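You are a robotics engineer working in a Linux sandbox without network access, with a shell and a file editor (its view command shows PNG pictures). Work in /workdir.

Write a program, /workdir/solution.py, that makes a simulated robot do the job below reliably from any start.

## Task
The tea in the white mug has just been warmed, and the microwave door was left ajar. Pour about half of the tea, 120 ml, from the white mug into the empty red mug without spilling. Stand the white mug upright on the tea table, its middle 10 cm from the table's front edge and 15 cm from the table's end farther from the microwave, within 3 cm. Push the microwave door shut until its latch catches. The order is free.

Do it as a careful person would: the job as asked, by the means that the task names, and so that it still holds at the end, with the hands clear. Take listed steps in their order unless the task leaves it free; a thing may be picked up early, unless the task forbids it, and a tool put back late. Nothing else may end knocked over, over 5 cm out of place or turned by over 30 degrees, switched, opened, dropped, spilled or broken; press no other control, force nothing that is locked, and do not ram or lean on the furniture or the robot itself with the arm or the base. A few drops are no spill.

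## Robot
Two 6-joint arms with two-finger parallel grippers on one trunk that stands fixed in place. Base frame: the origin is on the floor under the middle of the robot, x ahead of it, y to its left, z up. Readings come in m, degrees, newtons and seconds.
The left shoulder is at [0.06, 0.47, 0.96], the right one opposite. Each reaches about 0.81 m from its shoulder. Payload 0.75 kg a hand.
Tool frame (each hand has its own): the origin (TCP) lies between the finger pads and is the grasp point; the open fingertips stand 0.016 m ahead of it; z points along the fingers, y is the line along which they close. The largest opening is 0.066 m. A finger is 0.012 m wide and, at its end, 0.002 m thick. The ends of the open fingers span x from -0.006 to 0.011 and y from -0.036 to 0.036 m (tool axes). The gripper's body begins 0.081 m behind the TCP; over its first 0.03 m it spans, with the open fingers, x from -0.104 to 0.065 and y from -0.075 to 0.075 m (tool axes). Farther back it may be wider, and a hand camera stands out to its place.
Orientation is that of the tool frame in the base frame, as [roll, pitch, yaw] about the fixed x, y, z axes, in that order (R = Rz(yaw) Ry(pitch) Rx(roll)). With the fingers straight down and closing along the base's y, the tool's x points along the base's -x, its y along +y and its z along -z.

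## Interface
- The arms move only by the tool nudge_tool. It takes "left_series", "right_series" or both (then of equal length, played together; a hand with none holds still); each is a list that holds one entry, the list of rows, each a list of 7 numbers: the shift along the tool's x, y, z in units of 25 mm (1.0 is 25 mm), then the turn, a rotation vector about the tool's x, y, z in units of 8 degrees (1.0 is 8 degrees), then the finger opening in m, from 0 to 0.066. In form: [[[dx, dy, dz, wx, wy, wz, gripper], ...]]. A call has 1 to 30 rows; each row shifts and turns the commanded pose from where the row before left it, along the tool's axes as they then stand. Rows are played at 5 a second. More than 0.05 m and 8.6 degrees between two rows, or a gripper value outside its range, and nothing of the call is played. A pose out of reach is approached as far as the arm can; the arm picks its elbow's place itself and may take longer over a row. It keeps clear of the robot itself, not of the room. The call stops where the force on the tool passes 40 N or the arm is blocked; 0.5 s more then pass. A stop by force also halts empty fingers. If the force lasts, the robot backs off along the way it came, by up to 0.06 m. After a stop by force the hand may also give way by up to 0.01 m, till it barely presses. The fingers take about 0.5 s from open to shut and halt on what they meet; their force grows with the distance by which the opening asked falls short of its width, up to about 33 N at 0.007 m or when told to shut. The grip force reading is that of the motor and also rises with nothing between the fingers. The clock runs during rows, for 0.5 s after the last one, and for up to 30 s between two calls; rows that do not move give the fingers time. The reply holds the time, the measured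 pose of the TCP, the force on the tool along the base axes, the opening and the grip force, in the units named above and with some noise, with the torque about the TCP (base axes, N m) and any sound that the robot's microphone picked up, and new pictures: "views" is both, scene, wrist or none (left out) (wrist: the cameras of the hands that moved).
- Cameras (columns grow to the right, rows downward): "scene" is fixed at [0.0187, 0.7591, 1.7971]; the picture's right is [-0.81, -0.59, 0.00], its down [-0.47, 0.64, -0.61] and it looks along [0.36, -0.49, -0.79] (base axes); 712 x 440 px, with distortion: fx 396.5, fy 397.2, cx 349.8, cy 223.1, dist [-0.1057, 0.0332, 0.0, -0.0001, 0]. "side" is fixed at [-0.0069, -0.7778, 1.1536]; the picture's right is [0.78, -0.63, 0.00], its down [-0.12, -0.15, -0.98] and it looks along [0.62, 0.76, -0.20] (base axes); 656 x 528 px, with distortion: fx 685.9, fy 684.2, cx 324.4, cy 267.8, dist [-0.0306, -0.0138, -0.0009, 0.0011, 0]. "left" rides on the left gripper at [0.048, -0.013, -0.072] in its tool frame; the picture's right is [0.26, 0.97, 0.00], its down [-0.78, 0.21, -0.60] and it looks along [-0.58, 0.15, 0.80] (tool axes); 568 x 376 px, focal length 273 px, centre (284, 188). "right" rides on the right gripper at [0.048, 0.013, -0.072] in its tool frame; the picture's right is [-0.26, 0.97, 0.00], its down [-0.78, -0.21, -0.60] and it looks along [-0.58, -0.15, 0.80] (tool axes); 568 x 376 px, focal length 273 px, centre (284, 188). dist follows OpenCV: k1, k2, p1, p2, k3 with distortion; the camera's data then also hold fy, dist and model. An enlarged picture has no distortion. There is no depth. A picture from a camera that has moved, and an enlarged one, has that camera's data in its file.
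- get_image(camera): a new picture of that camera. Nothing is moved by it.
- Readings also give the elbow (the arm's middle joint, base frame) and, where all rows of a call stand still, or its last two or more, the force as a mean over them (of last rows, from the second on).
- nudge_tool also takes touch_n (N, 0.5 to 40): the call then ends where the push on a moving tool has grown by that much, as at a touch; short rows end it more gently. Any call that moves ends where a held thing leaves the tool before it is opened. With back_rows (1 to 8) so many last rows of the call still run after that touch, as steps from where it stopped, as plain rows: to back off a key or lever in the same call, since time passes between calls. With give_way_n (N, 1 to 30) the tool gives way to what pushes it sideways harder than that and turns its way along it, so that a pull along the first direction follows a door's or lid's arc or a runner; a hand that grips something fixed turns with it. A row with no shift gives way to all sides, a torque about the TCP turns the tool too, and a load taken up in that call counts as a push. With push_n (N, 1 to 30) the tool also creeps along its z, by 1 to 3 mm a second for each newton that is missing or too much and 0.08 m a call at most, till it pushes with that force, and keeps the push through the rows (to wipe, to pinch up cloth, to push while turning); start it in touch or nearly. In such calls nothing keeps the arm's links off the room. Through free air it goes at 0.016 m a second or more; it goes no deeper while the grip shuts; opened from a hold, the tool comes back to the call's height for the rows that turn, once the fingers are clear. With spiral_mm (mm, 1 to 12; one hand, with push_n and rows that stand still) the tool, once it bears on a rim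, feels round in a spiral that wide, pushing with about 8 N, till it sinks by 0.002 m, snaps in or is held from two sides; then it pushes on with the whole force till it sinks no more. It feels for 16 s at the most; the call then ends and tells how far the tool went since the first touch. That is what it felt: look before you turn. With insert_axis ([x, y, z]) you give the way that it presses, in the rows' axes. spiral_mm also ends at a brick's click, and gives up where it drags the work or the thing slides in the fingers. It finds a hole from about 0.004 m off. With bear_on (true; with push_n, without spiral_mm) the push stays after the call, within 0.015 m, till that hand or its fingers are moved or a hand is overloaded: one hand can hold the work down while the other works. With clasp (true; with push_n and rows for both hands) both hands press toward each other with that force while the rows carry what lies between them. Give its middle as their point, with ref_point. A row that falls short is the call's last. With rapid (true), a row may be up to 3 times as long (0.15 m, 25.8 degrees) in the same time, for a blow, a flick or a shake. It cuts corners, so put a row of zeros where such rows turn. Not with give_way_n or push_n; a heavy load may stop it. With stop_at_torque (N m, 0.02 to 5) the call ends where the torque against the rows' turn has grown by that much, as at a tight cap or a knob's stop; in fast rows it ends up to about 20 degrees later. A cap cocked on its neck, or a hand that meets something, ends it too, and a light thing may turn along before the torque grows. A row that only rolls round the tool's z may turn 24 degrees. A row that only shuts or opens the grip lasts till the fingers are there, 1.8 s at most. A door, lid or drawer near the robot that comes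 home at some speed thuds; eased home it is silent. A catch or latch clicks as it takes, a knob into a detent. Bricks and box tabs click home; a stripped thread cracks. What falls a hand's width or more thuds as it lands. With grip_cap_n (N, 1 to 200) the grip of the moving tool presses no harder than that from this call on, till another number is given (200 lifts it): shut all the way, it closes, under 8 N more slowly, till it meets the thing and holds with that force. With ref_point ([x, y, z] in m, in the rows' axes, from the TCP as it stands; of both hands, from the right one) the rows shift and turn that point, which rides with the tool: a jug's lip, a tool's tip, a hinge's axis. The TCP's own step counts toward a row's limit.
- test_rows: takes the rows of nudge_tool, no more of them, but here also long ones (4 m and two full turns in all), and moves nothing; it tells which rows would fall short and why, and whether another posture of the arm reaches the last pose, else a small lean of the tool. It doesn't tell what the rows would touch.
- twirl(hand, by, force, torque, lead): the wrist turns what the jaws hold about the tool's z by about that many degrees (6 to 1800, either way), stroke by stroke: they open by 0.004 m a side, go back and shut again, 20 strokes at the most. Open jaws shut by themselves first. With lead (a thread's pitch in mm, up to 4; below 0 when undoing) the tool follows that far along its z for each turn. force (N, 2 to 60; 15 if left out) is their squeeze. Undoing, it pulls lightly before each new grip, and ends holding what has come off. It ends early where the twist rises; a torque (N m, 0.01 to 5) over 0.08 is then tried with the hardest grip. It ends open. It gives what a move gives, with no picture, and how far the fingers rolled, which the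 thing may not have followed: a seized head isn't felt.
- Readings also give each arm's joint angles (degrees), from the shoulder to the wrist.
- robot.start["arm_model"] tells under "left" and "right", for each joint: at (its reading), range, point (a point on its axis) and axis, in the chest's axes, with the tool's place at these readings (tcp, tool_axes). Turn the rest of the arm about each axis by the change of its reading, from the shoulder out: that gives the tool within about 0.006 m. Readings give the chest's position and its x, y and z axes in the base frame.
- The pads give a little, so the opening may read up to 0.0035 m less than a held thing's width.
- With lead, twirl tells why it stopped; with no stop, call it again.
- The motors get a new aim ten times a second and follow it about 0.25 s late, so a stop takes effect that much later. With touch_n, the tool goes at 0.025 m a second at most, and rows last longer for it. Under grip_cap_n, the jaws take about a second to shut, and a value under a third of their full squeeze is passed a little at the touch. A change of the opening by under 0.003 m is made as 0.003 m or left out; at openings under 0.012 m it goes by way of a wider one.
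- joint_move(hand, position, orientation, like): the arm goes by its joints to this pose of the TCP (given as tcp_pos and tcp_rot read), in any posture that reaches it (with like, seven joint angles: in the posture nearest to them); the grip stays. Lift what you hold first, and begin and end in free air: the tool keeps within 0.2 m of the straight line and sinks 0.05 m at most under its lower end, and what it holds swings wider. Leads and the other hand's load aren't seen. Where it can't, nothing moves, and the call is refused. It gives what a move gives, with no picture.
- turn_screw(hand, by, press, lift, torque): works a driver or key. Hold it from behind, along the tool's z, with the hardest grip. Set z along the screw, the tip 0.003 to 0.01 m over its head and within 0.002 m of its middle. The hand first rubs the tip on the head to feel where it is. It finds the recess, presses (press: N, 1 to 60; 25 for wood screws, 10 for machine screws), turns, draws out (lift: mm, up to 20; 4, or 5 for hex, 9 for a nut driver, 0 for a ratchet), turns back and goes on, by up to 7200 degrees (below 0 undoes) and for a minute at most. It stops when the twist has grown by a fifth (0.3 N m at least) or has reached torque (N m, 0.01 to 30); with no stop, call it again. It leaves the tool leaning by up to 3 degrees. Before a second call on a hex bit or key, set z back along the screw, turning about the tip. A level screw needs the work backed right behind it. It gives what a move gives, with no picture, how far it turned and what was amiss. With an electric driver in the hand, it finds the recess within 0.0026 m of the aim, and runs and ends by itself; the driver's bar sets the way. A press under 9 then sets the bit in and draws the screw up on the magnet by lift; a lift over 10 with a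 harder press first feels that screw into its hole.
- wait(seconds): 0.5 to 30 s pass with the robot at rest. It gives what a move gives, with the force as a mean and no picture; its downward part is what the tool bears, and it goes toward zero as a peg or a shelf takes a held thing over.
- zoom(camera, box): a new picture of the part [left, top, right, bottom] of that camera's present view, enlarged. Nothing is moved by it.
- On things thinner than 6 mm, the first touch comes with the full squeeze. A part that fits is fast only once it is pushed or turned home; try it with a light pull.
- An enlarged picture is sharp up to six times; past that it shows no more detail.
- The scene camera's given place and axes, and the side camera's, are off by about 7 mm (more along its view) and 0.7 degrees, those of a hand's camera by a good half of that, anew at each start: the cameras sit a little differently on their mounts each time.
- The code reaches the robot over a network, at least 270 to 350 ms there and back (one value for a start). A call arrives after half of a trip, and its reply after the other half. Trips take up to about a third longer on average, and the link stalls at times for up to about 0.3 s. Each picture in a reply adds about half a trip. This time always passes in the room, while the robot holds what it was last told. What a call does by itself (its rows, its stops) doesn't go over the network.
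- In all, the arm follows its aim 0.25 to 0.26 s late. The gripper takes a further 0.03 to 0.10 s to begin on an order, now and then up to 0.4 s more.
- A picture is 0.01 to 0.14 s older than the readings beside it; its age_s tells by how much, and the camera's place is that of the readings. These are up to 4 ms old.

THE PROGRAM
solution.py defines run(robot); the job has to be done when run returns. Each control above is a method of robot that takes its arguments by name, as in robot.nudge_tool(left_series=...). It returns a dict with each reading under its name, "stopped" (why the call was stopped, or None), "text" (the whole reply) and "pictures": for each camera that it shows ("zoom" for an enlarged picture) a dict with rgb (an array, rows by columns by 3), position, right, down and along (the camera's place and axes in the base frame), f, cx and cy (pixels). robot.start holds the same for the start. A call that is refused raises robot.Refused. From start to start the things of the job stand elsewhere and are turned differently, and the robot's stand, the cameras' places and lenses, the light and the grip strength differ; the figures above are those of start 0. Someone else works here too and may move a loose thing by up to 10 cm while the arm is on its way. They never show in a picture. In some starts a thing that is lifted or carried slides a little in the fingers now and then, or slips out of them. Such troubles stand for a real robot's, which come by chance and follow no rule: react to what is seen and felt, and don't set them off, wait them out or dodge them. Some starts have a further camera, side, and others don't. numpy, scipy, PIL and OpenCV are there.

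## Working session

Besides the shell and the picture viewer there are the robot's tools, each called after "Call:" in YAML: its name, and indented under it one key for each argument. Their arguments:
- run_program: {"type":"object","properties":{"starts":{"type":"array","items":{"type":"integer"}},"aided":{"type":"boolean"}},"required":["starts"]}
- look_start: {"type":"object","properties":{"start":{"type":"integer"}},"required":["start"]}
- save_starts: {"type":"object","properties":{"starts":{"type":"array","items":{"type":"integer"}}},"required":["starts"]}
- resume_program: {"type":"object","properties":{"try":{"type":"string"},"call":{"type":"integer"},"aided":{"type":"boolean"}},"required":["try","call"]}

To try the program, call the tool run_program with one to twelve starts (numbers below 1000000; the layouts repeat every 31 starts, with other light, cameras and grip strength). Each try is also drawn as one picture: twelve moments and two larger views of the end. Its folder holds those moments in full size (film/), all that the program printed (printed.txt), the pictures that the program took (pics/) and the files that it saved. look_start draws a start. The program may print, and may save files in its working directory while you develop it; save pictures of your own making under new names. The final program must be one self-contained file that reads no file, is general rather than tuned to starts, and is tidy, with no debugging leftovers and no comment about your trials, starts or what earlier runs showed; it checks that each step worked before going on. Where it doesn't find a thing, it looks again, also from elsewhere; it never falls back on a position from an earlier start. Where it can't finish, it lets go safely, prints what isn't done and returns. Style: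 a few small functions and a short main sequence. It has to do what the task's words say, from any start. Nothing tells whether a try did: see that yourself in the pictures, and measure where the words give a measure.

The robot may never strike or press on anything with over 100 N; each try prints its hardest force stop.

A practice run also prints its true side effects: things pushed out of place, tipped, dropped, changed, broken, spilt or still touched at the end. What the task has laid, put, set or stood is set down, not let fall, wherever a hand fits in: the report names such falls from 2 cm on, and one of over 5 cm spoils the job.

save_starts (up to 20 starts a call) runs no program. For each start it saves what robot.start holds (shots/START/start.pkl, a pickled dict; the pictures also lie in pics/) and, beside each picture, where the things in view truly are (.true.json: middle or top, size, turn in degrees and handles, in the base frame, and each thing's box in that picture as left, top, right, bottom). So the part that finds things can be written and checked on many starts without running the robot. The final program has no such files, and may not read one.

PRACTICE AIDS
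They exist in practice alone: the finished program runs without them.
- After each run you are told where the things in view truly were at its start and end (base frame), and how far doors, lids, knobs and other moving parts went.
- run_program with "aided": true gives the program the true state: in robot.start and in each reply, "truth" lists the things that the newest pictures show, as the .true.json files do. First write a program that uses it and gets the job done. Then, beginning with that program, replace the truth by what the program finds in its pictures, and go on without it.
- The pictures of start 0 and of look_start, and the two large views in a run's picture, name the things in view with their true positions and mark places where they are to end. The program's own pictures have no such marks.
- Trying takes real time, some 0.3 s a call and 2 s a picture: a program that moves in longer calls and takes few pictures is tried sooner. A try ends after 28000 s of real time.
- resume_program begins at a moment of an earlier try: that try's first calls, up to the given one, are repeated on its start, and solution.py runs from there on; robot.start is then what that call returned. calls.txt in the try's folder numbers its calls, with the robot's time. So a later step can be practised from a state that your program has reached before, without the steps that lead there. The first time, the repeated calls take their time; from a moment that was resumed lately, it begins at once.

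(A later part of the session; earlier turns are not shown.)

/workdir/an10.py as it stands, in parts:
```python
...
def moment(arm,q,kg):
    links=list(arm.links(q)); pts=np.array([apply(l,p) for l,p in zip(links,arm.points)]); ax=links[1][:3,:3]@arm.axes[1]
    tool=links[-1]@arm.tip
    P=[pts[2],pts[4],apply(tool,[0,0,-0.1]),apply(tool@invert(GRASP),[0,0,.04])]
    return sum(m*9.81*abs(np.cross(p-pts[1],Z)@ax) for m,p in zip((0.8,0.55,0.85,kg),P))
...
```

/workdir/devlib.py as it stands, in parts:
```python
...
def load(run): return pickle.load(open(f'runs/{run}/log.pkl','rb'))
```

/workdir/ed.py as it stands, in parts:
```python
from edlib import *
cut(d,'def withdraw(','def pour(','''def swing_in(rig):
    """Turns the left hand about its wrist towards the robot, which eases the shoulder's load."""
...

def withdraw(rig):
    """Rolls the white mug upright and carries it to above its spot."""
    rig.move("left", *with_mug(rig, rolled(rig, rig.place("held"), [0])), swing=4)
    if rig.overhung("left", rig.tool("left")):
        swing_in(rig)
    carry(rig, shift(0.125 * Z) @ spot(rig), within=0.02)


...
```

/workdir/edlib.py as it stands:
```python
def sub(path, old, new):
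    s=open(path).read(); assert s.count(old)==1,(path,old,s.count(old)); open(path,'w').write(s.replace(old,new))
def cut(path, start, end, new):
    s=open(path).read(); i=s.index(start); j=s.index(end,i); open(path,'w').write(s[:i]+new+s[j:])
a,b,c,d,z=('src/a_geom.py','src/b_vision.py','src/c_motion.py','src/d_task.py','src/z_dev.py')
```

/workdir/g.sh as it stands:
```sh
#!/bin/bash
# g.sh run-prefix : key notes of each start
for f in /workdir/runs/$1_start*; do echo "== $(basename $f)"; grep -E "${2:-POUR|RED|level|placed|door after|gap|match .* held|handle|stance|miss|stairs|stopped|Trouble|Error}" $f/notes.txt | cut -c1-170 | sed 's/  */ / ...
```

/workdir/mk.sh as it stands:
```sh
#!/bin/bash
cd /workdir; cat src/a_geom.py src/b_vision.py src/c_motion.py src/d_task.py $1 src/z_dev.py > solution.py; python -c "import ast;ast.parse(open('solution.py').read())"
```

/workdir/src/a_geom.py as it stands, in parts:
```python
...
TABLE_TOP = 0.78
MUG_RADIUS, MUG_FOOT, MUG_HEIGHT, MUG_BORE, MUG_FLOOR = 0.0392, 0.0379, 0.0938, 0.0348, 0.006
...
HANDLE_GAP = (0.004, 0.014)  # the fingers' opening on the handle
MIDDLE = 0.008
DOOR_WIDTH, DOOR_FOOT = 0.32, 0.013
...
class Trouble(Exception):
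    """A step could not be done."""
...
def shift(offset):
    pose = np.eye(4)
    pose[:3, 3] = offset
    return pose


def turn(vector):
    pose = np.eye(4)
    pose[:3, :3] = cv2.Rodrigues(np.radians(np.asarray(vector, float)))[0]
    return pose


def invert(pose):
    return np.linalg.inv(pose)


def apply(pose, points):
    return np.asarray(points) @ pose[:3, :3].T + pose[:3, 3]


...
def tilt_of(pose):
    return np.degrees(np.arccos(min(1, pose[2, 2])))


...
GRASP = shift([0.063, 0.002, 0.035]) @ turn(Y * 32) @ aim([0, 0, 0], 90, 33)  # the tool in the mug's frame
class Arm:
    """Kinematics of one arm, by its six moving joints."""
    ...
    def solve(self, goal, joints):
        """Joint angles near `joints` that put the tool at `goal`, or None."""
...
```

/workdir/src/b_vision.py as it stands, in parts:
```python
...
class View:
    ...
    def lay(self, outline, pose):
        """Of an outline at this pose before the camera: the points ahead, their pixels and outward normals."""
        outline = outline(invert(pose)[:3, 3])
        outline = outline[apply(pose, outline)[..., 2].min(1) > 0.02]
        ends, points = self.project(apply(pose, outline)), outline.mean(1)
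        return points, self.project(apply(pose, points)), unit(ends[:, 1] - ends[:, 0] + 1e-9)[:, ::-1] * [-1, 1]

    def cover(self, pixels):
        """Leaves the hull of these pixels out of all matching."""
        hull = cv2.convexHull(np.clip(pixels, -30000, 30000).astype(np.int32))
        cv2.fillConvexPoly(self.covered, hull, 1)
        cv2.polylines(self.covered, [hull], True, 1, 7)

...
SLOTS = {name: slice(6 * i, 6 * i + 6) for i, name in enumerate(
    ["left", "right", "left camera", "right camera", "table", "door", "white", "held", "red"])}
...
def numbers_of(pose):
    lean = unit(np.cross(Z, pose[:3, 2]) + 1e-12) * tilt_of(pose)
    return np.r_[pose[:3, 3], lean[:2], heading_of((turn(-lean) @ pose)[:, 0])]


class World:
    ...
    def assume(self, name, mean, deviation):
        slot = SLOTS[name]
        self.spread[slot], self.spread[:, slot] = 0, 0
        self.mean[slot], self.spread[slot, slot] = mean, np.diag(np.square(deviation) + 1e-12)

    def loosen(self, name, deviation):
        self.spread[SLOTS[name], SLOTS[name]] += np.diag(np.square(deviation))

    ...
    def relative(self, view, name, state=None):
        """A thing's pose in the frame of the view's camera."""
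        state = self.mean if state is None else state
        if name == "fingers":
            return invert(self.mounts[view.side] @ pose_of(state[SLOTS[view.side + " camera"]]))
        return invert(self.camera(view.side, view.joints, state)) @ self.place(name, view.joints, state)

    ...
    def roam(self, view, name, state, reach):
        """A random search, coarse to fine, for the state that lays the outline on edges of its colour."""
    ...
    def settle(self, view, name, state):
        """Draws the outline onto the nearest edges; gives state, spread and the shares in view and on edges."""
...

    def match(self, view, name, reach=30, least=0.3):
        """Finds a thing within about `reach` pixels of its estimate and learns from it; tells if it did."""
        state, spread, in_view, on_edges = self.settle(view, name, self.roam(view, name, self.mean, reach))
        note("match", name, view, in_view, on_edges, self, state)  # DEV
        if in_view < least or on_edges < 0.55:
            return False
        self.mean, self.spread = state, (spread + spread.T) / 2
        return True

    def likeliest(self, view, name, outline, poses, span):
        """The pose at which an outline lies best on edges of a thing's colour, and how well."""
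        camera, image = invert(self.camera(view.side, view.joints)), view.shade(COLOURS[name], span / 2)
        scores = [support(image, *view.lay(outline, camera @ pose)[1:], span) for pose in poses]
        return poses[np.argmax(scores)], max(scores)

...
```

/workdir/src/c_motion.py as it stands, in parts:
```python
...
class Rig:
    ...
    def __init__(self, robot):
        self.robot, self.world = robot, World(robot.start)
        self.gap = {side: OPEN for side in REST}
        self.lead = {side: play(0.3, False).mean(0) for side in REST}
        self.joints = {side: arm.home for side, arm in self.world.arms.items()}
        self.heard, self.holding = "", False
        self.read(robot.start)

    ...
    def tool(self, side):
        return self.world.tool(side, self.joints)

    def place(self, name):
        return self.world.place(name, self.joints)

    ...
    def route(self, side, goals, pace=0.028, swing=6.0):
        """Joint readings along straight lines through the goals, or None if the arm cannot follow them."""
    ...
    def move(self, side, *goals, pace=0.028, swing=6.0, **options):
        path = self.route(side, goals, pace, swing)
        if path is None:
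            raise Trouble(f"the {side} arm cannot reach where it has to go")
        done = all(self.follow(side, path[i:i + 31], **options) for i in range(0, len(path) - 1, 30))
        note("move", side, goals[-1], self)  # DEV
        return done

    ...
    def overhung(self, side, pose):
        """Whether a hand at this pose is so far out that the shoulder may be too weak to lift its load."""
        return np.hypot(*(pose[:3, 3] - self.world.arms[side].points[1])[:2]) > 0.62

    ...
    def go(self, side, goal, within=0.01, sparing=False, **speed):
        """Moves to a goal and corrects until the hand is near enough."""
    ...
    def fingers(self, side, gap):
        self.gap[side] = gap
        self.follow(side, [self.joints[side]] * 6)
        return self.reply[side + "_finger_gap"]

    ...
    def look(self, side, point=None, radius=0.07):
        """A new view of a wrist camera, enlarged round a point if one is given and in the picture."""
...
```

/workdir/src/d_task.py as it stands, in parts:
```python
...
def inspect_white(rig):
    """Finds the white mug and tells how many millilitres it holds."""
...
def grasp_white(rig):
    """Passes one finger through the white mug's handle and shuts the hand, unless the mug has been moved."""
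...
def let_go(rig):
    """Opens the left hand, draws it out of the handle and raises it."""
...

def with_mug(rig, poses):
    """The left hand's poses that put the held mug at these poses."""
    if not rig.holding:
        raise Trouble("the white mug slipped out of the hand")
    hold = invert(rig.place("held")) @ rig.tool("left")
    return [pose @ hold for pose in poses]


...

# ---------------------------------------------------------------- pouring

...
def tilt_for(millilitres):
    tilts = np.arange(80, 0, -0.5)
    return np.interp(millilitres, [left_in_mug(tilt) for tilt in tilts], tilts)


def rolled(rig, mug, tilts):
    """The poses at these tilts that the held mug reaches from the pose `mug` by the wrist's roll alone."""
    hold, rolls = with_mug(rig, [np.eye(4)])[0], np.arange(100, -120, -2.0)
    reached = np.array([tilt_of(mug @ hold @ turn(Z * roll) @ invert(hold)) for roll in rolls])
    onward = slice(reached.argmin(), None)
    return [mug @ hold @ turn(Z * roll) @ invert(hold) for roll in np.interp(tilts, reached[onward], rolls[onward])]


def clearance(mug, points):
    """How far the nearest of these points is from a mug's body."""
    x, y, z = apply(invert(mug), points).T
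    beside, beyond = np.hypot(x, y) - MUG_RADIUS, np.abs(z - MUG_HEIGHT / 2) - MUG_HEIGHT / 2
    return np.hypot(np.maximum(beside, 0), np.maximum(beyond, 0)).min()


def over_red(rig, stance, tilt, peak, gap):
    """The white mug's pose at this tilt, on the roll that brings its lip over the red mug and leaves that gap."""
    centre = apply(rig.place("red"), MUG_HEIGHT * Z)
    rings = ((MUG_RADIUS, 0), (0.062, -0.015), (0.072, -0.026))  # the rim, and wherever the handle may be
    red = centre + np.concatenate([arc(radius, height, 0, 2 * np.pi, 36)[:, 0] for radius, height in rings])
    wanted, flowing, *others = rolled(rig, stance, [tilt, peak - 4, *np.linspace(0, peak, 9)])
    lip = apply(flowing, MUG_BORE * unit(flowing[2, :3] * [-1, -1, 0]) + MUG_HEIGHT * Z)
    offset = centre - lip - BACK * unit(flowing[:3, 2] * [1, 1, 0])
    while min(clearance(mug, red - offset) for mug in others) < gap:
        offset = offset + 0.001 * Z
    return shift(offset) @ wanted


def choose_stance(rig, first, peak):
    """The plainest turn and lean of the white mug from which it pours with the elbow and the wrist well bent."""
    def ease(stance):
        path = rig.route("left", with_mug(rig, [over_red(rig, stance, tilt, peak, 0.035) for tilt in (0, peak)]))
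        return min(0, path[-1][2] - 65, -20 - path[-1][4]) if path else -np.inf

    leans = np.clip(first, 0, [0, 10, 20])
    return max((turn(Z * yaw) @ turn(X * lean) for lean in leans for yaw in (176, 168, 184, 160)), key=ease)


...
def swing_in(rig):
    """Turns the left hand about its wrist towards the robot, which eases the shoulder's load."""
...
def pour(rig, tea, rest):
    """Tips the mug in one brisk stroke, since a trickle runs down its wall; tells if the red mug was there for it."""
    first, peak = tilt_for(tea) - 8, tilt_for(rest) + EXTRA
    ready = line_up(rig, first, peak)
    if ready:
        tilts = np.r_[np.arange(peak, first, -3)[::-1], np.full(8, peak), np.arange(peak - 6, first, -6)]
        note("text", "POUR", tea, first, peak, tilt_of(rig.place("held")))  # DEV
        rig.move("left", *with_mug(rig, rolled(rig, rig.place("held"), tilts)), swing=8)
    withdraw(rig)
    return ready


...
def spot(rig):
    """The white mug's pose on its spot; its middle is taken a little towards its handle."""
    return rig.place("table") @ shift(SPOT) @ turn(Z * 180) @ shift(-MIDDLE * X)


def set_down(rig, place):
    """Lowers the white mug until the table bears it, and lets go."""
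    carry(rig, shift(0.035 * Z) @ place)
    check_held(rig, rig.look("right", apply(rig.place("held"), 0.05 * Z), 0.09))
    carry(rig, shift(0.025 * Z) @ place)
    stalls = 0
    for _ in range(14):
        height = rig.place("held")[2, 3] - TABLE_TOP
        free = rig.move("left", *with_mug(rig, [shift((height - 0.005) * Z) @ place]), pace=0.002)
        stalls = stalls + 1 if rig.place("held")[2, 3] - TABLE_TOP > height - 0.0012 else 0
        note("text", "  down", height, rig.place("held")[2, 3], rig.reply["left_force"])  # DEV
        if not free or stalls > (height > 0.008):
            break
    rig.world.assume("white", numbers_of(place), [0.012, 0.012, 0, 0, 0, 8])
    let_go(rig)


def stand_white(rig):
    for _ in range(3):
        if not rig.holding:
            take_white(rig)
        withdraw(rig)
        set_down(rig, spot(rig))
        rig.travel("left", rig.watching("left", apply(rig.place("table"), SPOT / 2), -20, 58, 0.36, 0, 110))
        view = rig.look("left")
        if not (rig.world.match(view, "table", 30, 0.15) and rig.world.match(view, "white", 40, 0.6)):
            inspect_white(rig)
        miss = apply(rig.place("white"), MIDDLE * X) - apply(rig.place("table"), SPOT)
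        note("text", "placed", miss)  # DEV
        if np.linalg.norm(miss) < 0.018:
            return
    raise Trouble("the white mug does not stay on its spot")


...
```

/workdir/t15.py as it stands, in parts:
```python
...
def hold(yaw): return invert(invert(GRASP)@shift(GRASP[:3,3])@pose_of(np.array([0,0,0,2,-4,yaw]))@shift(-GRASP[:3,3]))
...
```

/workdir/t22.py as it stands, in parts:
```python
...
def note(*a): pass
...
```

```bash
cd /workdir; cp -r src src_v2; python - <<'E'
from edlib import *
cut(d,"def with_mug(rig, poses):","# ---------------------------------------------------------------- pouring",'''def hold(rig):
    """The left hand's pose in the frame of the mug that it holds."""
    if not rig.holding:
        raise Trouble("the white mug slipped out of the hand")
    return invert(rig.place("held")) @ rig.tool("left")


def carry(rig, pose, within=0.005, sparing=False):
    rig.go("left", pose @ hold(rig), within, sparing, pace=0.012, swing=3)


def rolled(rig, mug, tilts):
    """The poses at these tilts that the wrist's roll alone gives the mug; tilt 0 is a little back from upright."""
    grip, rolls = hold(rig), np.arange(100, -120, -2.0)
    reached = np.array([tilt_of(mug @ grip @ turn(Z * roll) @ invert(grip)) for roll in rolls])
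    least = reached.argmin()
    chosen = np.interp(tilts, np.r_[0, reached[least:]], np.r_[rolls[least] + 5, rolls[least:]])
    return [mug @ grip @ turn(Z * roll) @ invert(grip) for roll in chosen]


def leaning(rig, place, height):
    """The mug's pose for carrying it above a place: it leans against the way it swings where a grip yields."""
    return rolled(rig, shift(height * Z) @ place @ turn(X * rig.lean) @ GRASP @ invert(hold(rig)), [0])[0]


def take_white(rig):
    """Lifts the white mug by its handle and tells how many millilitres it holds."""
    for _ in range(4):
        tea = inspect_white(rig)
        grasp_white(rig)
        if rig.holding:
            rig.world.assume("held", [0.002, -0.004, 0, 1, -7, 10], [0.005, 0.006, 0.005, 3, 4, 7])
            rig.move("left", shift(0.015 * Z) @ rig.tool("left"), pace=0.003)
        if rig.holding:
            rig.lean = np.clip(tilt_for(tea) - 15, 0, LEAN)
            carry(rig, leaning(rig, rig.place("white"), 0.04), within=0.02)
            carry(rig, leaning(rig, rig.place("white"), 0.125), within=0.02)
            return tea
        let_go(rig)
    raise Trouble("the white mug could not be taken")


def check_held(rig, view):
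    """Measures anew how the white mug sits in the fingers, also if it has slid in them; tells if it could."""
    rig.world.loosen("held", [0.002, 0.002, 0.002, 1.5, 2, 1.5])
    if rig.world.match(view, "held", 40, strict=0.68):
        return True
    rig.world.loosen("held", [0.005, 0.006, 0.007, 9, 6, 6])
    slides = [[0, 0, -0.0003 * swing, -swing, droop, 0] for swing in (0, 12, 24, 36) for droop in (0, -14)]
    return rig.world.match(view, "held", 40, guesses=slides)


''')
cut(d,"def rolled(rig, mug, tilts):\n    \"\"\"The poses at these tilts that the held","def clearance(","")
cut(d,"def choose_stance(","def swing_in(",'''def choose_heading(rig, peak):
    """The plainest heading of the hand from which it pours with the elbow and the wrist well bent."""
    def ease(heading):
        path = rig.route("left", [over_red(rig, heading, tilt, peak, 0.035) @ hold(rig) for tilt in (0, peak)])
        return min(0, path[-1][2] - 65, -20 - path[-1][4]) if path else -np.inf

    return max((168, 160, 176, 152), key=ease)


def line_up(rig, first, peak):
    """Lowers the white mug over the red one by sight and tilts it to `first`; tells if it got there."""
    heading = choose_heading(rig, peak)
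    note('text', 'stance', heading)  # DEV
    for tilt, gap, short in [(0, 0.035, 0.02), (0, 0.02, 0.004)] + 3 * [(first, 0.012, 0)]:
        carry(rig, shift(short * Y) @ over_red(rig, heading, tilt, peak, gap), within=gap / 4, sparing=True)
        view = rig.look("right", apply(rig.place("held") + rig.place("red"), 0.06 * Z) / 2, 0.145)
        if not check_held(rig, view):
            raise Trouble("the white mug is not seen in the hand")
        view.cover(view.lay(body_outline, rig.world.relative(view, "held"))[1])
        rig.world.loosen("red", [0.003, 0.003, 0, 0, 0, 0])
        if not rig.world.match(view, "red", 20, 0.12):
            return False
        poured = rolled(rig, rig.place("held"), [peak])[0]
        miss = np.linalg.norm(apply(over_red(rig, heading, peak, peak, 0.012) - poured, MUG_HEIGHT * Z))
        note("text", "miss", apply(over_red(rig, heading, peak, peak, 0.012) - poured, MUG_HEIGHT * Z) * 1000)  # DEV
        if tilt and miss < 0.005:
            break
    return miss < 0.012


''')
sub(d,"def over_red(rig, stance, tilt, peak, gap):","def over_red(rig, heading, tilt, peak, gap):")
sub(d,"    wanted, flowing, *others = rolled(rig, stance, [","    stance = leaning(rig, turn(Z * heading), 0)\n    wanted, flowing, *others = rolled(rig, stance, [")
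cut(d,"def withdraw(rig):","def pour(",'''def roll(rig, tilts, swing):
    rig.move("left", *(pose @ hold(rig) for pose in rolled(rig, rig.place("held"), tilts)), swing=swing)


def withdraw(rig):
    """Rolls the white mug back and carries it to above its spot."""
    roll(rig, [0], 4)
    if rig.overhung("left", rig.tool("left")):
        swing_in(rig)
    carry(rig, leaning(rig, spot(rig), 0.125), within=0.02)


''')
sub(d,'''        tilts = np.r_[np.arange(peak, first, -3)[::-1], np.full(8, peak), np.arange(peak - 6, first, -6)]
''','')
sub(d,'''        rig.move("left", *with_mug(rig, rolled(rig, rig.place("held"), tilts)), swing=8)
''','''        roll(rig, np.r_[np.arange(peak, first, -3)[::-1], np.full(8, peak), np.arange(peak - 6, first, -6)], 8)
''')
cut(d,"def set_down(rig, place):","def stand_white(",'''def lower(rig, place):
    """Lowers the white mug in small steps until the table bears it."""
    stalls, edge = 0, MUG_FOOT * np.sin(np.radians(tilt_of(place)))
    for _ in range(14):
        height = rig.place("held")[2, 3] - TABLE_TOP
        free = rig.move("left", shift((height - 0.005) * Z) @ place @ hold(rig), pace=0.002)
        stalls = stalls + 1 if rig.place("held")[2, 3] - TABLE_TOP > height - 0.0012 else 0
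        note("text", "  down", height, rig.place("held")[2, 3], rig.reply["left_force"])  # DEV
        if not free or stalls > (height > edge + 0.008) or height < edge - 0.008:
            return


def set_down(rig, place):
    """Stands the white mug at a place and lets go.

    A mug that has swung in the fingers lands on its foot's edge, so that the hand's camera stays off the table,
    and is then eased upright in a loose grip.
    """
    carry(rig, leaning(rig, place, 0.05))
    check_held(rig, rig.look("right", apply(rig.place("held"), 0.05 * Z), 0.1))
    swung = min(0, rig.world.mean[SLOTS["held"]][3] + 6)
    carry(rig, shift(0.03 * Z) @ place @ turn(X * swung))
    lower(rig, place @ turn(X * swung))
    if swung:
        rig.fingers("left", 0.016)
        rig.move("left", shift(0.7 * MUG_FOOT * np.radians(swung) * Z) @ rig.tool("left"), pace=0.002)
    rig.world.assume("white", numbers_of(place), [0.012, 0.012, 0, 0, 0, 8])
    let_go(rig)


''')
sub(c,'self.heard, self.holding = "", False','self.heard, self.holding, self.lean = "", False, 0')
sub(a,"MIDDLE = 0.008","LEAN = 20\nMIDDLE = 0.008")
cut(b,"    def match(self","    def likeliest(",'''    def match(self, view, name, reach=30, least=0.3, strict=0.55, guesses=None):
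        """Finds a thing within about `reach` pixels of its estimate, or of guessed changes to it; tells if it did."""
        starts = np.tile(self.mean, (len(guesses or [0]), 1))
        if guesses:
            starts[:, SLOTS[name]] += guesses
        fits = [self.settle(view, name, self.roam(view, name, start, reach)) for start in starts]
        state, spread, in_view, on_edges = max(fits, key=lambda fit: fit[3] * (fit[2] >= least))
        note("match", name, view, in_view, on_edges, self, state)  # DEV
        if in_view < least or on_edges < strict:
            return False
        self.mean, self.spread = state, (spread + spread.T) / 2
        return True

''')
E
grep -n "with_mug" src/*.py; ./mk.sh
```

```text
(no output)
```

Call:
run_program:
  starts: [113,101,67,62]

```text
start 113: the program ran to its end; ended at 245 s after 141 calls; force stops 0; side effects: none; picture: runs/031_start113/film.png
truly, at the start (base frame, m): mug middle [0.526, 0.019, 0.827], turned 180.0 degrees; mug middle [0.511, -0.107, 0.827], turned -139.0 degrees; microwave door middle [0.602, -0.129, 0.916], turned to 20.0 degrees (shut 0.0, open 100.0); microwave power dial middle [0.63, -0.353, 0.967], turned to 180.0 degrees (shut 0.0, open 180.0); teaspoon middle [0.51, -0.273, 0.787], turned -90.0 degrees; microwave timer dial middle [0.63, -0.353, 0.874], turned to 0.0 degrees (shut 0.0, open 300.0); sponge middle [0.611, -0.424, 0.796]
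truly, at the end (base frame, m): mug middle [0.549, 0.242, 0.827], turned 179.0 degrees; mug middle [0.511, -0.107, 0.827], turned -139.0 degrees; tea table top [0.56, -0.05, 0.78], turned 90.0 degrees; microwave door middle [0.658, -0.134, 0.916], turned to -0.0 degrees (shut 0.0, open 100.0); microwave power dial middle [0.63, -0.353, 0.967], turned to 180.0 degrees (shut 0.0, open 180.0); microwave timer dial middle [0.63, -0.353, 0.874], turned to 0.0 degrees (shut 0.0, open 300.0); teaspoon middle [0.51, -0.273, 0.787], turned -90.0 degrees; mug middle [0.8, -0.132, 1.087], turned 90.0 degrees; sponge middle [0.611, -0.424, 0.796]; kettle switch middle [0.713, 0.193, 0.818], turned to 0.0 degrees (shut 0.0, open 14.0); microwave turntable middle [0.793, -0.142, 0.828], turned to 0.0 degrees (shut 0.0, open 90.0); kettle lid middle [0.811, 0.245, 0.995], turned to -0.0 degrees (shut 0.0, open 82.0)
truly, parts that move: microwave door turns from 0 (shut) to 100 (open) degrees: 20 at the start, -0 to 20 on the way, -0 at the end; microwave power dial turns from 0 (shut) to 180 (open) degrees: 180 at the start, 180 to 180 on the way, 180 at the end; microwave timer dial turns from 0 (shut) to 300 (open) degrees: 0 at the start, 0 to 0 on the way, 0 at the end; kettle lid turns from 0 (shut) to 82 (open) degrees: -0 at the start, -0 to -0 on the way, -0 at the end; kettle switch turns from 0 (shut) to 14 (open) degrees: 0 at the start, 0 to 0 on the way, 0 at the end; microwave turntable turns from 0 (shut) to 90 (open) degrees: 0 at the start, 0 to 0 on the way, 0 at the end

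start 101: the program ran to its end; ended at 149 s after 80 calls; force stops 0; side effects: none; picture: runs/031_start101/film.png
truly, at the start (base frame, m): mug middle [0.532, 0.165, 0.827], turned 180.0 degrees; mug middle [0.525, 0.058, 0.827], turned -168.0 degrees; tea table top [0.56, 0.05, 0.78], turned 90.0 degrees; microwave door middle [0.602, -0.029, 0.916], turned to 20.0 degrees (shut 0.0, open 100.0); teaspoon middle [0.51, -0.14, 0.787], turned -90.0 degrees; microwave power dial middle [0.63, -0.253, 0.967], turned to 180.0 degrees (shut 0.0, open 180.0); microwave timer dial middle [0.63, -0.253, 0.874], turned to 0.0 degrees (shut 0.0, open 300.0)
truly, at the end (base frame, m): mug middle [0.541, 0.344, 0.827], turned 172.0 degrees; mug middle [0.525, 0.058, 0.827], turned -168.0 degrees; tea table top [0.56, 0.05, 0.78], turned 90.0 degrees; microwave door middle [0.658, -0.034, 0.916], turned to -0.0 degrees (shut 0.0, open 100.0); microwave power dial middle [0.63, -0.253, 0.967], turned to 180.0 degrees (shut 0.0, open 180.0); mug middle [0.8, -0.032, 1.087], turned 90.0 degrees; microwave timer dial middle [0.63, -0.253, 0.874], turned to 0.0 degrees (shut 0.0, open 300.0); teaspoon middle [0.51, -0.14, 0.787], turned -90.0 degrees; microwave turntable middle [0.793, -0.042, 0.828], turned to 0.0 degrees (shut 0.0, open 90.0); sponge middle [0.611, -0.324, 0.796]; kettle switch middle [0.713, 0.293, 0.818], turned to 0.0 degrees (shut 0.0, open 14.0); kettle lid middle [0.811, 0.345, 0.995], turned to -0.0 degrees (shut 0.0, open 82.0)
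truly, parts that move: microwave door turns from 0 (shut) to 100 (open) degrees: 20 at the start, -0 to 20 on the way, -0 at the end; microwave power dial turns from 0 (shut) to 180 (open) degrees: 180 at the start, 180 to 180 on the way, 180 at the end; microwave timer dial turns from 0 (shut) to 300 (open) degrees: 0 at the start, 0 to 0 on the way, 0 at the end; kettle lid turns from 0 (shut) to 82 (open) degrees: -0 at the start, -0 to -0 on the way, -0 at the end; kettle switch turns from 0 (shut) to 14 (open) degrees: 0 at the start, 0 to 0 on the way, 0 at the end; microwave turntable turns from 0 (shut) to 90 (open) degrees: 0 at the start, 0 to 0 on the way, 0 at the end

start 67: the program ran to its end; ended at 178 s after 93 calls; force stops 2, the hardest at 40 N; side effects: none; picture: runs/031_start67/film.png
truly, at the start (base frame, m): mug middle [0.547, 0.023, 0.827], turned 180.0 degrees; mug middle [0.495, -0.114, 0.827], turned -173.0 degrees; microwave door middle [0.602, -0.129, 0.916], turned to 20.0 degrees (shut 0.0, open 100.0); teaspoon middle [0.51, -0.289, 0.787], turned -90.0 degrees; microwave power dial middle [0.63, -0.353, 0.967], turned to 180.0 degrees (shut 0.0, open 180.0); microwave timer dial middle [0.63, -0.353, 0.874], turned to 0.0 degrees (shut 0.0, open 300.0)
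truly, at the end (base frame, m): mug middle [0.546, 0.239, 0.827], turned -174.0 degrees; mug middle [0.495, -0.114, 0.827], turned -173.0 degrees; microwave door middle [0.658, -0.134, 0.916], turned to -0.0 degrees (shut 0.0, open 100.0); microwave power dial middle [0.63, -0.353, 0.967], turned to 180.0 degrees (shut 0.0, open 180.0); microwave timer dial middle [0.63, -0.353, 0.874], turned to 0.0 degrees (shut 0.0, open 300.0); teaspoon middle [0.51, -0.289, 0.787], turned -90.0 degrees; mug middle [0.8, -0.132, 1.087], turned 90.0 degrees; sponge middle [0.611, -0.424, 0.796]; kettle switch middle [0.713, 0.193, 0.818], turned to 0.0 degrees (shut 0.0, open 14.0)
truly, parts that move: microwave door turns from 0 (shut) to 100 (open) degrees: 20 at the start, -0 to 20 on the way, -0 at the end; microwave power dial turns from 0 (shut) to 180 (open) degrees: 180 at the start, 180 to 180 on the way, 180 at the end; microwave timer dial turns from 0 (shut) to 300 (open) degrees: 0 at the start, 0 to 0 on the way, 0 at the end; kettle lid turns from 0 (shut) to 82 (open) degrees: -0 at the start, -0 to -0 on the way, -0 at the end; kettle switch turns from 0 (shut) to 14 (open) degrees: 0 at the start, 0 to 0 on the way, 0 at the end; microwave turntable turns from 0 (shut) to 90 (open) degrees: 0 at the start, 0 to 0 on the way, 0 at the end

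start 62: the program ran to its end; ended at 149 s after 82 calls; force stops 0; side effects: none; picture: runs/031_start62/film.png
truly, at the start (base frame, m): mug middle [0.539, 0.204, 0.827], turned -180.0 degrees; mug middle [0.503, 0.049, 0.827], turned -36.0 degrees; tea table top [0.56, 0.05, 0.78], turned 90.0 degrees; microwave door middle [0.602, -0.029, 0.916], turned to 20.0 degrees (shut 0.0, open 100.0); teaspoon middle [0.51, -0.125, 0.787], turned -90.0 degrees; microwave power dial middle [0.631, -0.253, 0.967], turned to 180.0 degrees (shut 0.0, open 180.0); microwave timer dial middle [0.631, -0.253, 0.874], turned to 0.0 degrees (shut 0.0, open 300.0)
truly, at the end (base frame, m): mug middle [0.546, 0.334, 0.827], turned -179.0 degrees; mug middle [0.503, 0.049, 0.827], turned -36.0 degrees; tea table top [0.56, 0.05, 0.78], turned 90.0 degrees; microwave door middle [0.658, -0.034, 0.916], turned to -0.0 degrees (shut 0.0, open 100.0); microwave power dial middle [0.631, -0.253, 0.967], turned to 180.0 degrees (shut 0.0, open 180.0); teaspoon middle [0.51, -0.125, 0.787], turned -90.0 degrees; microwave timer dial middle [0.631, -0.253, 0.874], turned to 0.0 degrees (shut 0.0, open 300.0); mug middle [0.8, -0.032, 1.087], turned 90.0 degrees; kettle switch middle [0.713, 0.293, 0.818], turned to 0.0 degrees (shut 0.0, open 14.0); sponge middle [0.611, -0.324, 0.796]; kettle lid middle [0.81, 0.345, 0.995], turned to -0.0 degrees (shut 0.0, open 82.0)
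truly, parts that move: microwave door turns from 0 (shut) to 100 (open) degrees: 20 at the start, -0 to 20 on the way, -0 at the end; microwave power dial turns from 0 (shut) to 180 (open) degrees: 180 at the start, 180 to 180 on the way, 180 at the end; microwave timer dial turns from 0 (shut) to 300 (open) degrees: 0 at the start, 0 to 0 on the way, 0 at the end; kettle lid turns from 0 (shut) to 82 (open) degrees: -0 at the start, -0 to -0 on the way, -0 at the end; kettle switch turns from 0 (shut) to 14 (open) degrees: 0 at the start, 0 to 0 on the way, 0 at the end; microwave turntable turns from 0 (shut) to 90 (open) degrees: 0 at the start, 0 to 0 on the way, 0 at the end
```

```bash
cd /workdir; ./g.sh 031 "POUR|RED|placed|gap|match .* held|stance|miss|stopped|Trouble|Error" | sed -E 's/match ([0-9]+) held (.*)\[.*\] \[/\1 \2[/; s/(\.[0-9]{3})[0-9]/\1/g' 
```

```text
== 031_start101
[41] gap 0.009 32.9
[44] stance 168
[46] 20 1.00 0.76 [ 0.003 -0.009 0.000 2.166 -5.692 6.195]
[46] miss [ 5.635 -29.175 -27.414]
[48] 22 1.00 0.76 [ 0.002 -0.01 0.001 2.236 -5.535 5.699]
[48] miss [-1.131 -3.056 -6.534]
[50] 24 1.00 0.74 [ 0.002 -0.011 0.003 4.527 -6.166 15.131 ]
[50] miss [ 3.387 -14.162 4.173]
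[54] 26 1.00 0.78 [ 0.002 -0.009 0.003 5.373 -6.282 17.423]
[54] miss [-0.180 -0.710 0.759]
[54] POUR 203.5 36.57 69.86 37.34
[58] RED 117
[62] 30 1.00 0.84 [ 0.002 -0.006 0.004 -0.171 -6.491 15.072]
[80] placed [-0.000 -0.005 0. ]
== 031_start113
[50] gap 0.009 33.1
[53] stance 168
[55] 20 0.88 0.73 [ -0.002 -0.007 0.003 -14.504 -9.062 16.119]
[55] miss [ -9.405 -18.875 -16.353]
[57] 22 1.00 0.71 [ -0.002 -0.009 0.005 -14.898 -9.215 15.390]
[57] miss [ 0.169 -1.264 -9.034 ]
[60] 24 1.00 0.80 [ -0.000 -0.008 0.005 -14.672 -9.320 14.922]
[60] miss [-3.400 2.971 -2.227]
[63] 26 1.00 0.78 [ -0.000 -0.008 0.006 -14.486 -9.184 14.912]
[63] miss [-2.857 6.734 1.939]
[65] 28 1.00 0.80 [ -0.000 -0.008 0.005 -14.54 -9.282 14.891]
[65] miss [-4.894 9.484 2.530]
[65] POUR 203.5 36.57 69.86 37.16
[72] RED 116
[76] 32 1.00 0.81 [ 0.005 -0.004 0.005 -15.235 -5.832 12.154]
[94] placed [ 0.012 -0.016 0. ]
[117] gap 0.009 33.3
[124] 43 1.00 0.85 [ 0.006 -0.002 0.001 0.488 -5.160 1.828]
[141] placed [ 0.007 -0.005 0. ]
== 031_start62
[42] gap 0.010 32.6
[45] stance 168
[47] 20 1.00 0.80 [ 0.005 -0.01 0.000 1.088 -8.047 9.36 ]
[47] miss [ 3.932 -31.316 -25.091 ]
[50] 22 1.00 0.78 [ 0.004 -0.011 0.001 0.854 -7.936 8.715]
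[50] miss [-0.051 -2.232 -8.542]
[52] 24 1.00 0.82 [ 0.001 -0.010 0.003 1.095 -8.002 6.782]
[52] miss [-5.771 0.847 0.910]
[56] 26 1.00 0.84 [ 0.001 -0.011 0.004 0.894 -7.527 5.911]
[56] miss [ 0.333 -0.843 -1.893]
[56] POUR 203.5 36.57 69.86 36.13
[60] RED 117
[64] 30 1.00 0.78 [ 0.004 -0.009 0.001 1.437 -6.956 5.599]
[82] placed [ 0.005 -0.013 0. ]
== 031_start67
[51] gap 0.010 32.8
[54] mv l t 91.2 [0.506 0.026 0.939] err [ -5.1 5. -95.2] [2.3 3.9 0.1] q [ 32. 48. 93. -54. -50. -14.] F [-4.0, 2.0, 1.0] 0.009 stopped in row 4 (left hand): the
[55] mv l t 93 [0.506 0.026 0.939] err [ -8.7 4. -84.9] [ 2.6 4.4 -0.1] q [ 32. 46. 94. -55. -50. -13.] F [-2.7, 1.8, 2.0] 0.009 stopped in row 5 (left hand): th
[56] stance 176
[58] 20 1.00 0.80 [ 0.001 -0.008 0.000 2.869 -7.129 5.918]
[58] miss [ -1.103 -23.946 -30.511]
[60] 22 1.00 0.82 [ 0.000 -0.008 0.001 2.565 -7.095 5.247]
[60] miss [ 1.570 -0.311 -7.782]
[62] 24 1.00 0.78 [ 0.000 -0.007 0.003 2.688 -7.566 4.037]
[62] miss [-5.869 -0.899 -3.423]
[64] 26 1.00 0.81 [ 0.001 -0.008 0.003 2.660 -7.275 3.459]
[64] miss [2.525 2.536 0.356]
[64] POUR 203.5 36.57 69.86 36.6
[71] RED 116
[75] 30 1.00 0.77 [ 0.006 -0.003 0.004 -0.441 -7.327 4.304]
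[93] placed [ 0.004 -0.007 0. ]
```

```bash
cd /workdir; sed -n '/^\[51\] gap/,/^\[58\]/p' runs/031_start67/notes.txt | grep -v match | sed 's/  */ /g' | cut -c1-160; echo;  sed -n '/^\[50\] gap/,/^\[74\]/p' runs/031_start113/notes.txt | grep -E "mv|stairs|miss" | sed 's/  */ /g' | cut -c1-160; cat an10.py | head -30
```

```text
[51] gap 0.0101 32.8
[52] mv l t 87 [0.508 0.014 0.83 ] err [ 1.4 1.4 -3.9] [0.3 0.9 0.6] q [ 35. 46. 87. -74. -31. 17.] F [16.2, -10.8, -17.9] 0.0095 
[53] mv l t 89.6 [0.506 0.026 0.854] err [1.3 1.2 0.6] [0.5 0.4 0.1] q [ 32. 48. 92. -53. -52. -18.] F [2.5, -2.2, 1.3] 0.0094 
[54] mv l t 91.2 [0.506 0.026 0.939] err [ -5.1 5. -95.2] [2.3 3.9 0.1] q [ 32. 48. 93. -54. -50. -14.] F [-4.0, 2.0, 1.0] 0.0094 stopped in row 4 (left hand): 
[55] mv l t 93 [0.506 0.026 0.939] err [ -8.7 4. -84.9] [ 2.6 4.4 -0.1] q [ 32. 46. 94. -55. -50. -13.] F [-2.7, 1.8, 2.0] 0.0094 stopped in row 5 (left hand): 
[56] mv l t 95.4 [0.506 0.026 0.939] err [1.5 1.7 1.5] [-0.1 -0. 0.3] q [ 32. 37. 94. -58. -47. -8.] F [-0.2, -0.6, -15.5] 0.0094 
[56] stance 176
[57] mv l t 99.7 [ 0.433 -0.139 1.001] err [-2.8 -0.3 3.9] [-0.4 -0.6 -0.3] q [ 51. 42. 70. -65. -28. 7.] F [-12.2, 17.7, -2.0] 0.0094 

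[51] mv l t 84.1 [0.479 0.004 0.828] err [-1.9 -0.9 -5.3] [0.5 0.9 0.3] q [ 40. 42. 94. -70. -34. 9.] F [8.0, -7.5, -16.6] 0.0091 
[52] mv l t 86.7 [0.48 0.016 0.853] err [ 1.6 -0. 1.2] [0.4 0.2 0.4] q [ 37. 45. 98. -50. -56. -24.] F [0.7, -1.5, 1.4] 0.0082 
[53] mv l t 88.9 [0.48 0.016 0.938] err [-2.3 -0.1 -1.3] [ 0.1 -0.1 -0.4] q [ 37. 33. 100. -57. -51. -15.] F [9.7, -7.4, -15.5] 0.0082 
[54] mv l t 92.5 [ 0.439 -0.112 1.001] err [-3.7 0.3 -1.9] [ 0.6 -0.3 -0.1] q [ 48. 40. 74. -80. -43. 13.] F [-13.9, 17.3, -2.1] 0.0082 
[55] miss [ -9.4058 -18.8751 -16.3537]
[56] mv l t 94.5 [ 0.431 -0.121 0.991] err [-1.9 -3. -0.7] [ 0.1 -0. -0.2] q [ 50. 42. 72. -78. -43. 16.] F [-13.1, 16.9, -2.0] 0.0082 
[57] miss [ 0.1694 -1.2646 -9.034 ]
[58] mv l t 99.1 [ 0.429 -0.126 0.982] err [-1.6 -2.2 -1.7] [-0.1 0.4 -0. ] q [ 50. 43. 72. -76. -42. 57.] F [-3.7, 5.3, -0.7] 0.0082 
[59] mv l t 100.1 [ 0.43 -0.128 0.982] err [ 0.4 -0.8 -2.1] [0.1 0.2 0.3] q [ 50. 44. 71. -76. -42. 57.] F [-13.5, 16.6, -2.4] 0.0082 
[60] miss [-3.4004 2.9717 -2.2273]
[61] mv l t 101.8 [ 0.431 -0.128 0.98 ] err [ 1.9 -0. -4. ] [0.2 0. 0.3] q [ 50. 44. 71. -76. -42. 57.] F [-8.9, 9.1, -0.7] 0.0082 
[62] mv l t 102.8 [ 0.433 -0.13 0.98 ] err [-0.7 -0.6 -2.4] [ 0.2 0.1 -0.4] q [ 50. 45. 70. -78. -43. 58.] F [-13.3, 16.3, -0.6] 0.0082 
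[63] miss [-2.8579 6.7345 1.9394]
[64] mv l t 104.6 [ 0.434 -0.132 0.979] err [-0.2 -1.2 -1.6] [-0. 0.5 -0.4] q [ 50. 45. 68. -78. -43. 60.] F [-14.1, 17.2, -1.2] 0.0082 
[65] miss [-4.8943 9.4844 2.5304]
[66] mv l t 111.2 [ 0.434 -0.133 0.978] err [ 0.9 -0.9 -0.4] [-0.3 -0.2 0.4] q [ 50. 46. 68. -77. -42. 62.] F [-3.1, 3.2, -0.7] 0.008 
[67] mv l t 114.4 [ 0.435 -0.134 0.977] err [-0.1 -0. -0. ] [ 0. -0.3 -0.1] q [ 50. 46. 68. -77. -42. 16.] F [6.6, -5.5, -1.7] 0.008 
[68] mv l t 117.8 [ 0.283 -0.082 0.977] err [-0. -0.4 -3.4] [ 0.6 -1. -0. ] q [ 50. 46. 68. -99. -86. 20.] F [3.1, -4.5, -1.2] 0.008 
[68] stairs [ 50. 46. 68. -99. -86. 20.] [ 6. 24. 119. -80. -74. -10.] True
[71] mv l t 133 [0.496 0.248 0.939] err [ 2. 2.9 -6.4] [-0.3 0.8 -0.2] q [ 6. 26. 118. -81. -75. -10.] F [4.2, -0.8, -1.3] 0.0066 
[73] mv l t 134.6 [0.498 0.251 0.932] err [ 0.3 1.6 -0.5] [0. 0. 0.2] q [ 6. 26. 118. -81. -75. -11.] F [-2.6, -0.4, -0.4] 0.0066 
[74] mv l t 135.6 [0.496 0.247 0.939] err [ 0.3 0.6 -9.4] [-0. 0.7 -0.1] q [ 6. 26. 118. -80. -74. -10.] F [11.5, 1.3, -12.9] 0.0066 
import pickle,glob,sys,numpy as np
exec(open('src/a_geom.py').read())
np.set_printoptions(precision=2,suppress=True,linewidth=200)
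def moment(arm,q,kg):
    links=list(arm.links(q)); pts=np.array([apply(l,p) for l,p in zip(links,arm.points)]); ax=links[1][:3,:3]@arm.axes[1]
    tool=links[-1]@arm.tip
    P=[pts[2],pts[4],apply(tool,[0,0,-0.1]),apply(tool@invert(GRASP),[0,0,.04])]
    return sum(m*9.81*abs(np.cross(p-pts[1],Z)@ax) for m,p in zip((0.8,0.55,0.85,kg),P))
if __name__=='__main__':
  s0=pickle.load(open('runs/012_start36/log.pkl','rb'))[0]; arm=Arm(s0,'left')
  for lab,q in (('ok',(46.4,86.5)),('ok',(39.3,84.5)),('no',(45.8,81)),('no',(39,78))): print(lab,moment(arm,np.array([35.4,*q,-74.1,-31.5,17.4]),.55))
  for p in sorted(glob.glob('runs/00[89]_start*/log.pkl')+glob.glob('runs/01[012]_start*/log.pkl')):
    s,L=pickle.load(open(p,'rb')); arm=Arm(s,'left'); arm.limits[2,0]=0; prev=None; ok=[]; no=[]; kg=.55
    for i,(n,kw,o) in enumerate(L):
        if 'left_joint angles' not in o: continue
        q=np.array(o['left_joint angles'])[Arm.MOVING]
        if n=='nudge_tool' and 'left_series' in kw and o['left_finger_gap']<.02 and prev is not None:
            rows=np.array(kw['left_series'][0]); pose=arm.tool(prev); qq=prev; Q=[prev]
            for r in rows:
                pose=pose@shift(r[:3]*.025)@turn(r[3:6]*8); x=arm.solve(pose,qq); qq=qq if x is None else x; Q.append(qq)
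            Q=np.array(Q); tilt=[tilt_of(arm.tool(x)@invert(GRASP)) for x in Q]
            if max(tilt)>52: kg=.43
            k=Q[:,1].argmax(); up=Q[k,1]-Q[-1,1]
            if up>4.5:
                G=moment(arm,Q[k] if k else prev,kg)
                (no if o['stopped'] else ok).append(round(G,2))
        prev=q
    print(p[5:16],'rose',sorted(ok)[-3:],'failed',no)
```

```bash
cd /workdir; cat > t23.py <<'E'
from an10 import *
s,L=pickle.load(open('runs/031_start67/log.pkl','rb')); arm=Arm(s,'left'); arm.limits[2,0]=0
for i in range(50,57):
    n,kw,o=L[i]; q=np.array(o['left_joint angles'])[Arm.MOVING]; print(i+1,q,'G %.2f'%moment(arm,q,.55),o['left_force'],o['left_tcp_pos'],(o['stopped'] or '')[:150])
    if n=='nudge_tool' and i in(53,54,55):
        qq=np.array(L[i-1][2]['left_joint angles'])[Arm.MOVING]; q0=qq; pose=arm.tool(qq); Q=[]
        for r in np.array(kw['left_series'][0]):
            pose=pose@shift(r[:3]*.025)@turn(r[3:6]*8); qq=arm.solve(pose,qq); Q.append((qq-q0)[1:3].round(1).tolist())
        print('     ',Q)
s,L=pickle.load(open('runs/031_start113/log.pkl','rb')); arm=Arm(s,'left')
for i in (49,50,51,52,68,69): q=np.array(L[i][2]['left_joint angles'])[Arm.MOVING]; print(i+1,q,'G %.2f'%moment(arm,q,.55))
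E
python t23.py; python an10.py | tail -22 | cut -c1-120
```

```text
51 [ 35.3  47.6  86.5 -71.2 -32.1  13. ] G 12.84 [-2.2, 0.3, 4.2] [0.5095, 0.0281, 0.8168] 
52 [ 35.2  46.   86.7 -74.1 -31.3  17.1] G 12.80 [16.2, -10.8, -17.9] [0.5109, 0.0296, 0.8271] 
53 [ 32.   47.9  91.6 -52.6 -51.9 -17.8] G 12.53 [2.5, -2.2, 1.3] [0.5111, 0.041, 0.857] 
54 [ 32.   47.5  93.  -54.4 -50.5 -14.5] G 12.41 [-4.0, 2.0, 1.0] [0.5042, 0.0444, 0.8462] stopped in row 4 (left hand): the force on the tool passed its limit at 40 N (the readings are from after the stop); the commanded pose is now the mea
      [[-2.9, 0.4], [-5.7, 0.8], [-7.2, 1.1], [-8.5, 1.3], [-9.9, 1.5], [-11.2, 1.6], [-12.5, 1.6], [-13.7, 1.6]]
55 [ 32.3  45.6  94.  -55.3 -49.6 -13. ] G 12.33 [-2.7, 1.8, 2.0] [0.5005, 0.0434, 0.8566] stopped in row 5 (left hand): the force on the tool passed its limit at 40 N (the readings are from after the stop); the commanded pose is now the mea
      [[-2.8, 0.3], [-5.6, 0.5], [-7.1, 0.7], [-8.4, 0.8], [-9.7, 0.8], [-11.0, 0.5], [-12.2, -0.2], [-13.4, -0.5]]
56 [ 32.   36.7  93.6 -58.4 -47.2  -8.4] G 12.23 [-0.2, -0.6, -15.5] [0.5104, 0.0415, 0.942] 
      [[-2.6, 0.1], [-5.1, 0.2], [-6.3, 0.2], [-7.4, -0.0], [-8.5, -0.5], [-9.5, -1.0], [-10.6, -1.2], [-11.5, -1.5]]
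57 [ 50.7  41.8  70.  -65.1 -27.9   7.4] G 13.84 [-12.2, 17.7, -2.0] [0.4387, -0.1265, 1.0036] 
50 [ 40.2  44.1  93.4 -67.3 -34.9   5.4] G 12.31
51 [ 40.5  42.5  93.7 -70.2 -33.7   9.4] G 12.26
52 [ 36.9  44.7  98.3 -50.2 -56.3 -24.3] G 12.00
53 [ 36.9  33.3 100.5 -57.1 -51.2 -14.7] G 11.62
69 [  27.7   24.    68.5 -101.8  -80.3   42.8] G 11.12
70 [  8.3  25.5 112.2 -83.3 -74.4  -3.4] G 9.62
008_start0/ rose [np.float64(10.31), np.float64(10.58)] failed []
009_start31 rose [np.float64(10.39), np.float64(10.55), np.float64(10.6)] failed []
009_start33 rose [np.float64(10.12), np.float64(10.44), np.float64(11.44)] failed []
009_start36 rose [np.float64(12.69), np.float64(13.72)] failed [np.float64(13.25)]
009_start40 rose [np.float64(9.93), np.float64(11.0), np.float64(11.13)] failed []
009_start42 rose [np.float64(11.71), np.float64(12.38), np.float64(12.58)] failed []
009_start48 rose [np.float64(10.43), np.float64(12.17), np.float64(12.95)] failed []
010_start36 rose [np.float64(12.86), np.float64(12.88), np.float64(13.59)] failed [np.float64(13.71), np.float64(13.7)]
010_start42 rose [np.float64(12.53), np.float64(12.55), np.float64(12.75)] failed []
010_start51 rose [] failed []
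010_start56 rose [np.float64(11.44), np.float64(12.14), np.float64(12.3)] failed []
010_start62 rose [np.float64(10.18), np.float64(10.56), np.float64(10.59)] failed []
010_start7/ rose [np.float64(10.41), np.float64(11.06), np.float64(12.22)] failed []
011_start36 rose [np.float64(12.81), np.float64(13.43)] failed []
011_start40 rose [np.float64(9.88), np.float64(9.91), np.float64(11.06)] failed []
011_start42 rose [np.float64(12.49), np.float64(12.52), np.float64(12.61)] failed []
011_start48 rose [np.float64(10.51), np.float64(11.79), np.float64(12.8)] failed []
011_start51 rose [] failed []
012_start36 rose [np.float64(12.82), np.float64(12.85)] failed [np.float64(13.76), np.float64(13.76), np.float64(13.76),
012_start48 rose [np.float64(10.61), np.float64(10.61), np.float64(12.93)] failed [np.float64(13.16), np.float64(13.11),
012_start51 rose [np.float64(12.31), np.float64(12.34)] failed [np.float64(13.31), np.float64(13.28), np.float64(13.25),
012_start62 rose [np.float64(9.48), np.float64(10.57), np.float64(10.59)] failed []
```

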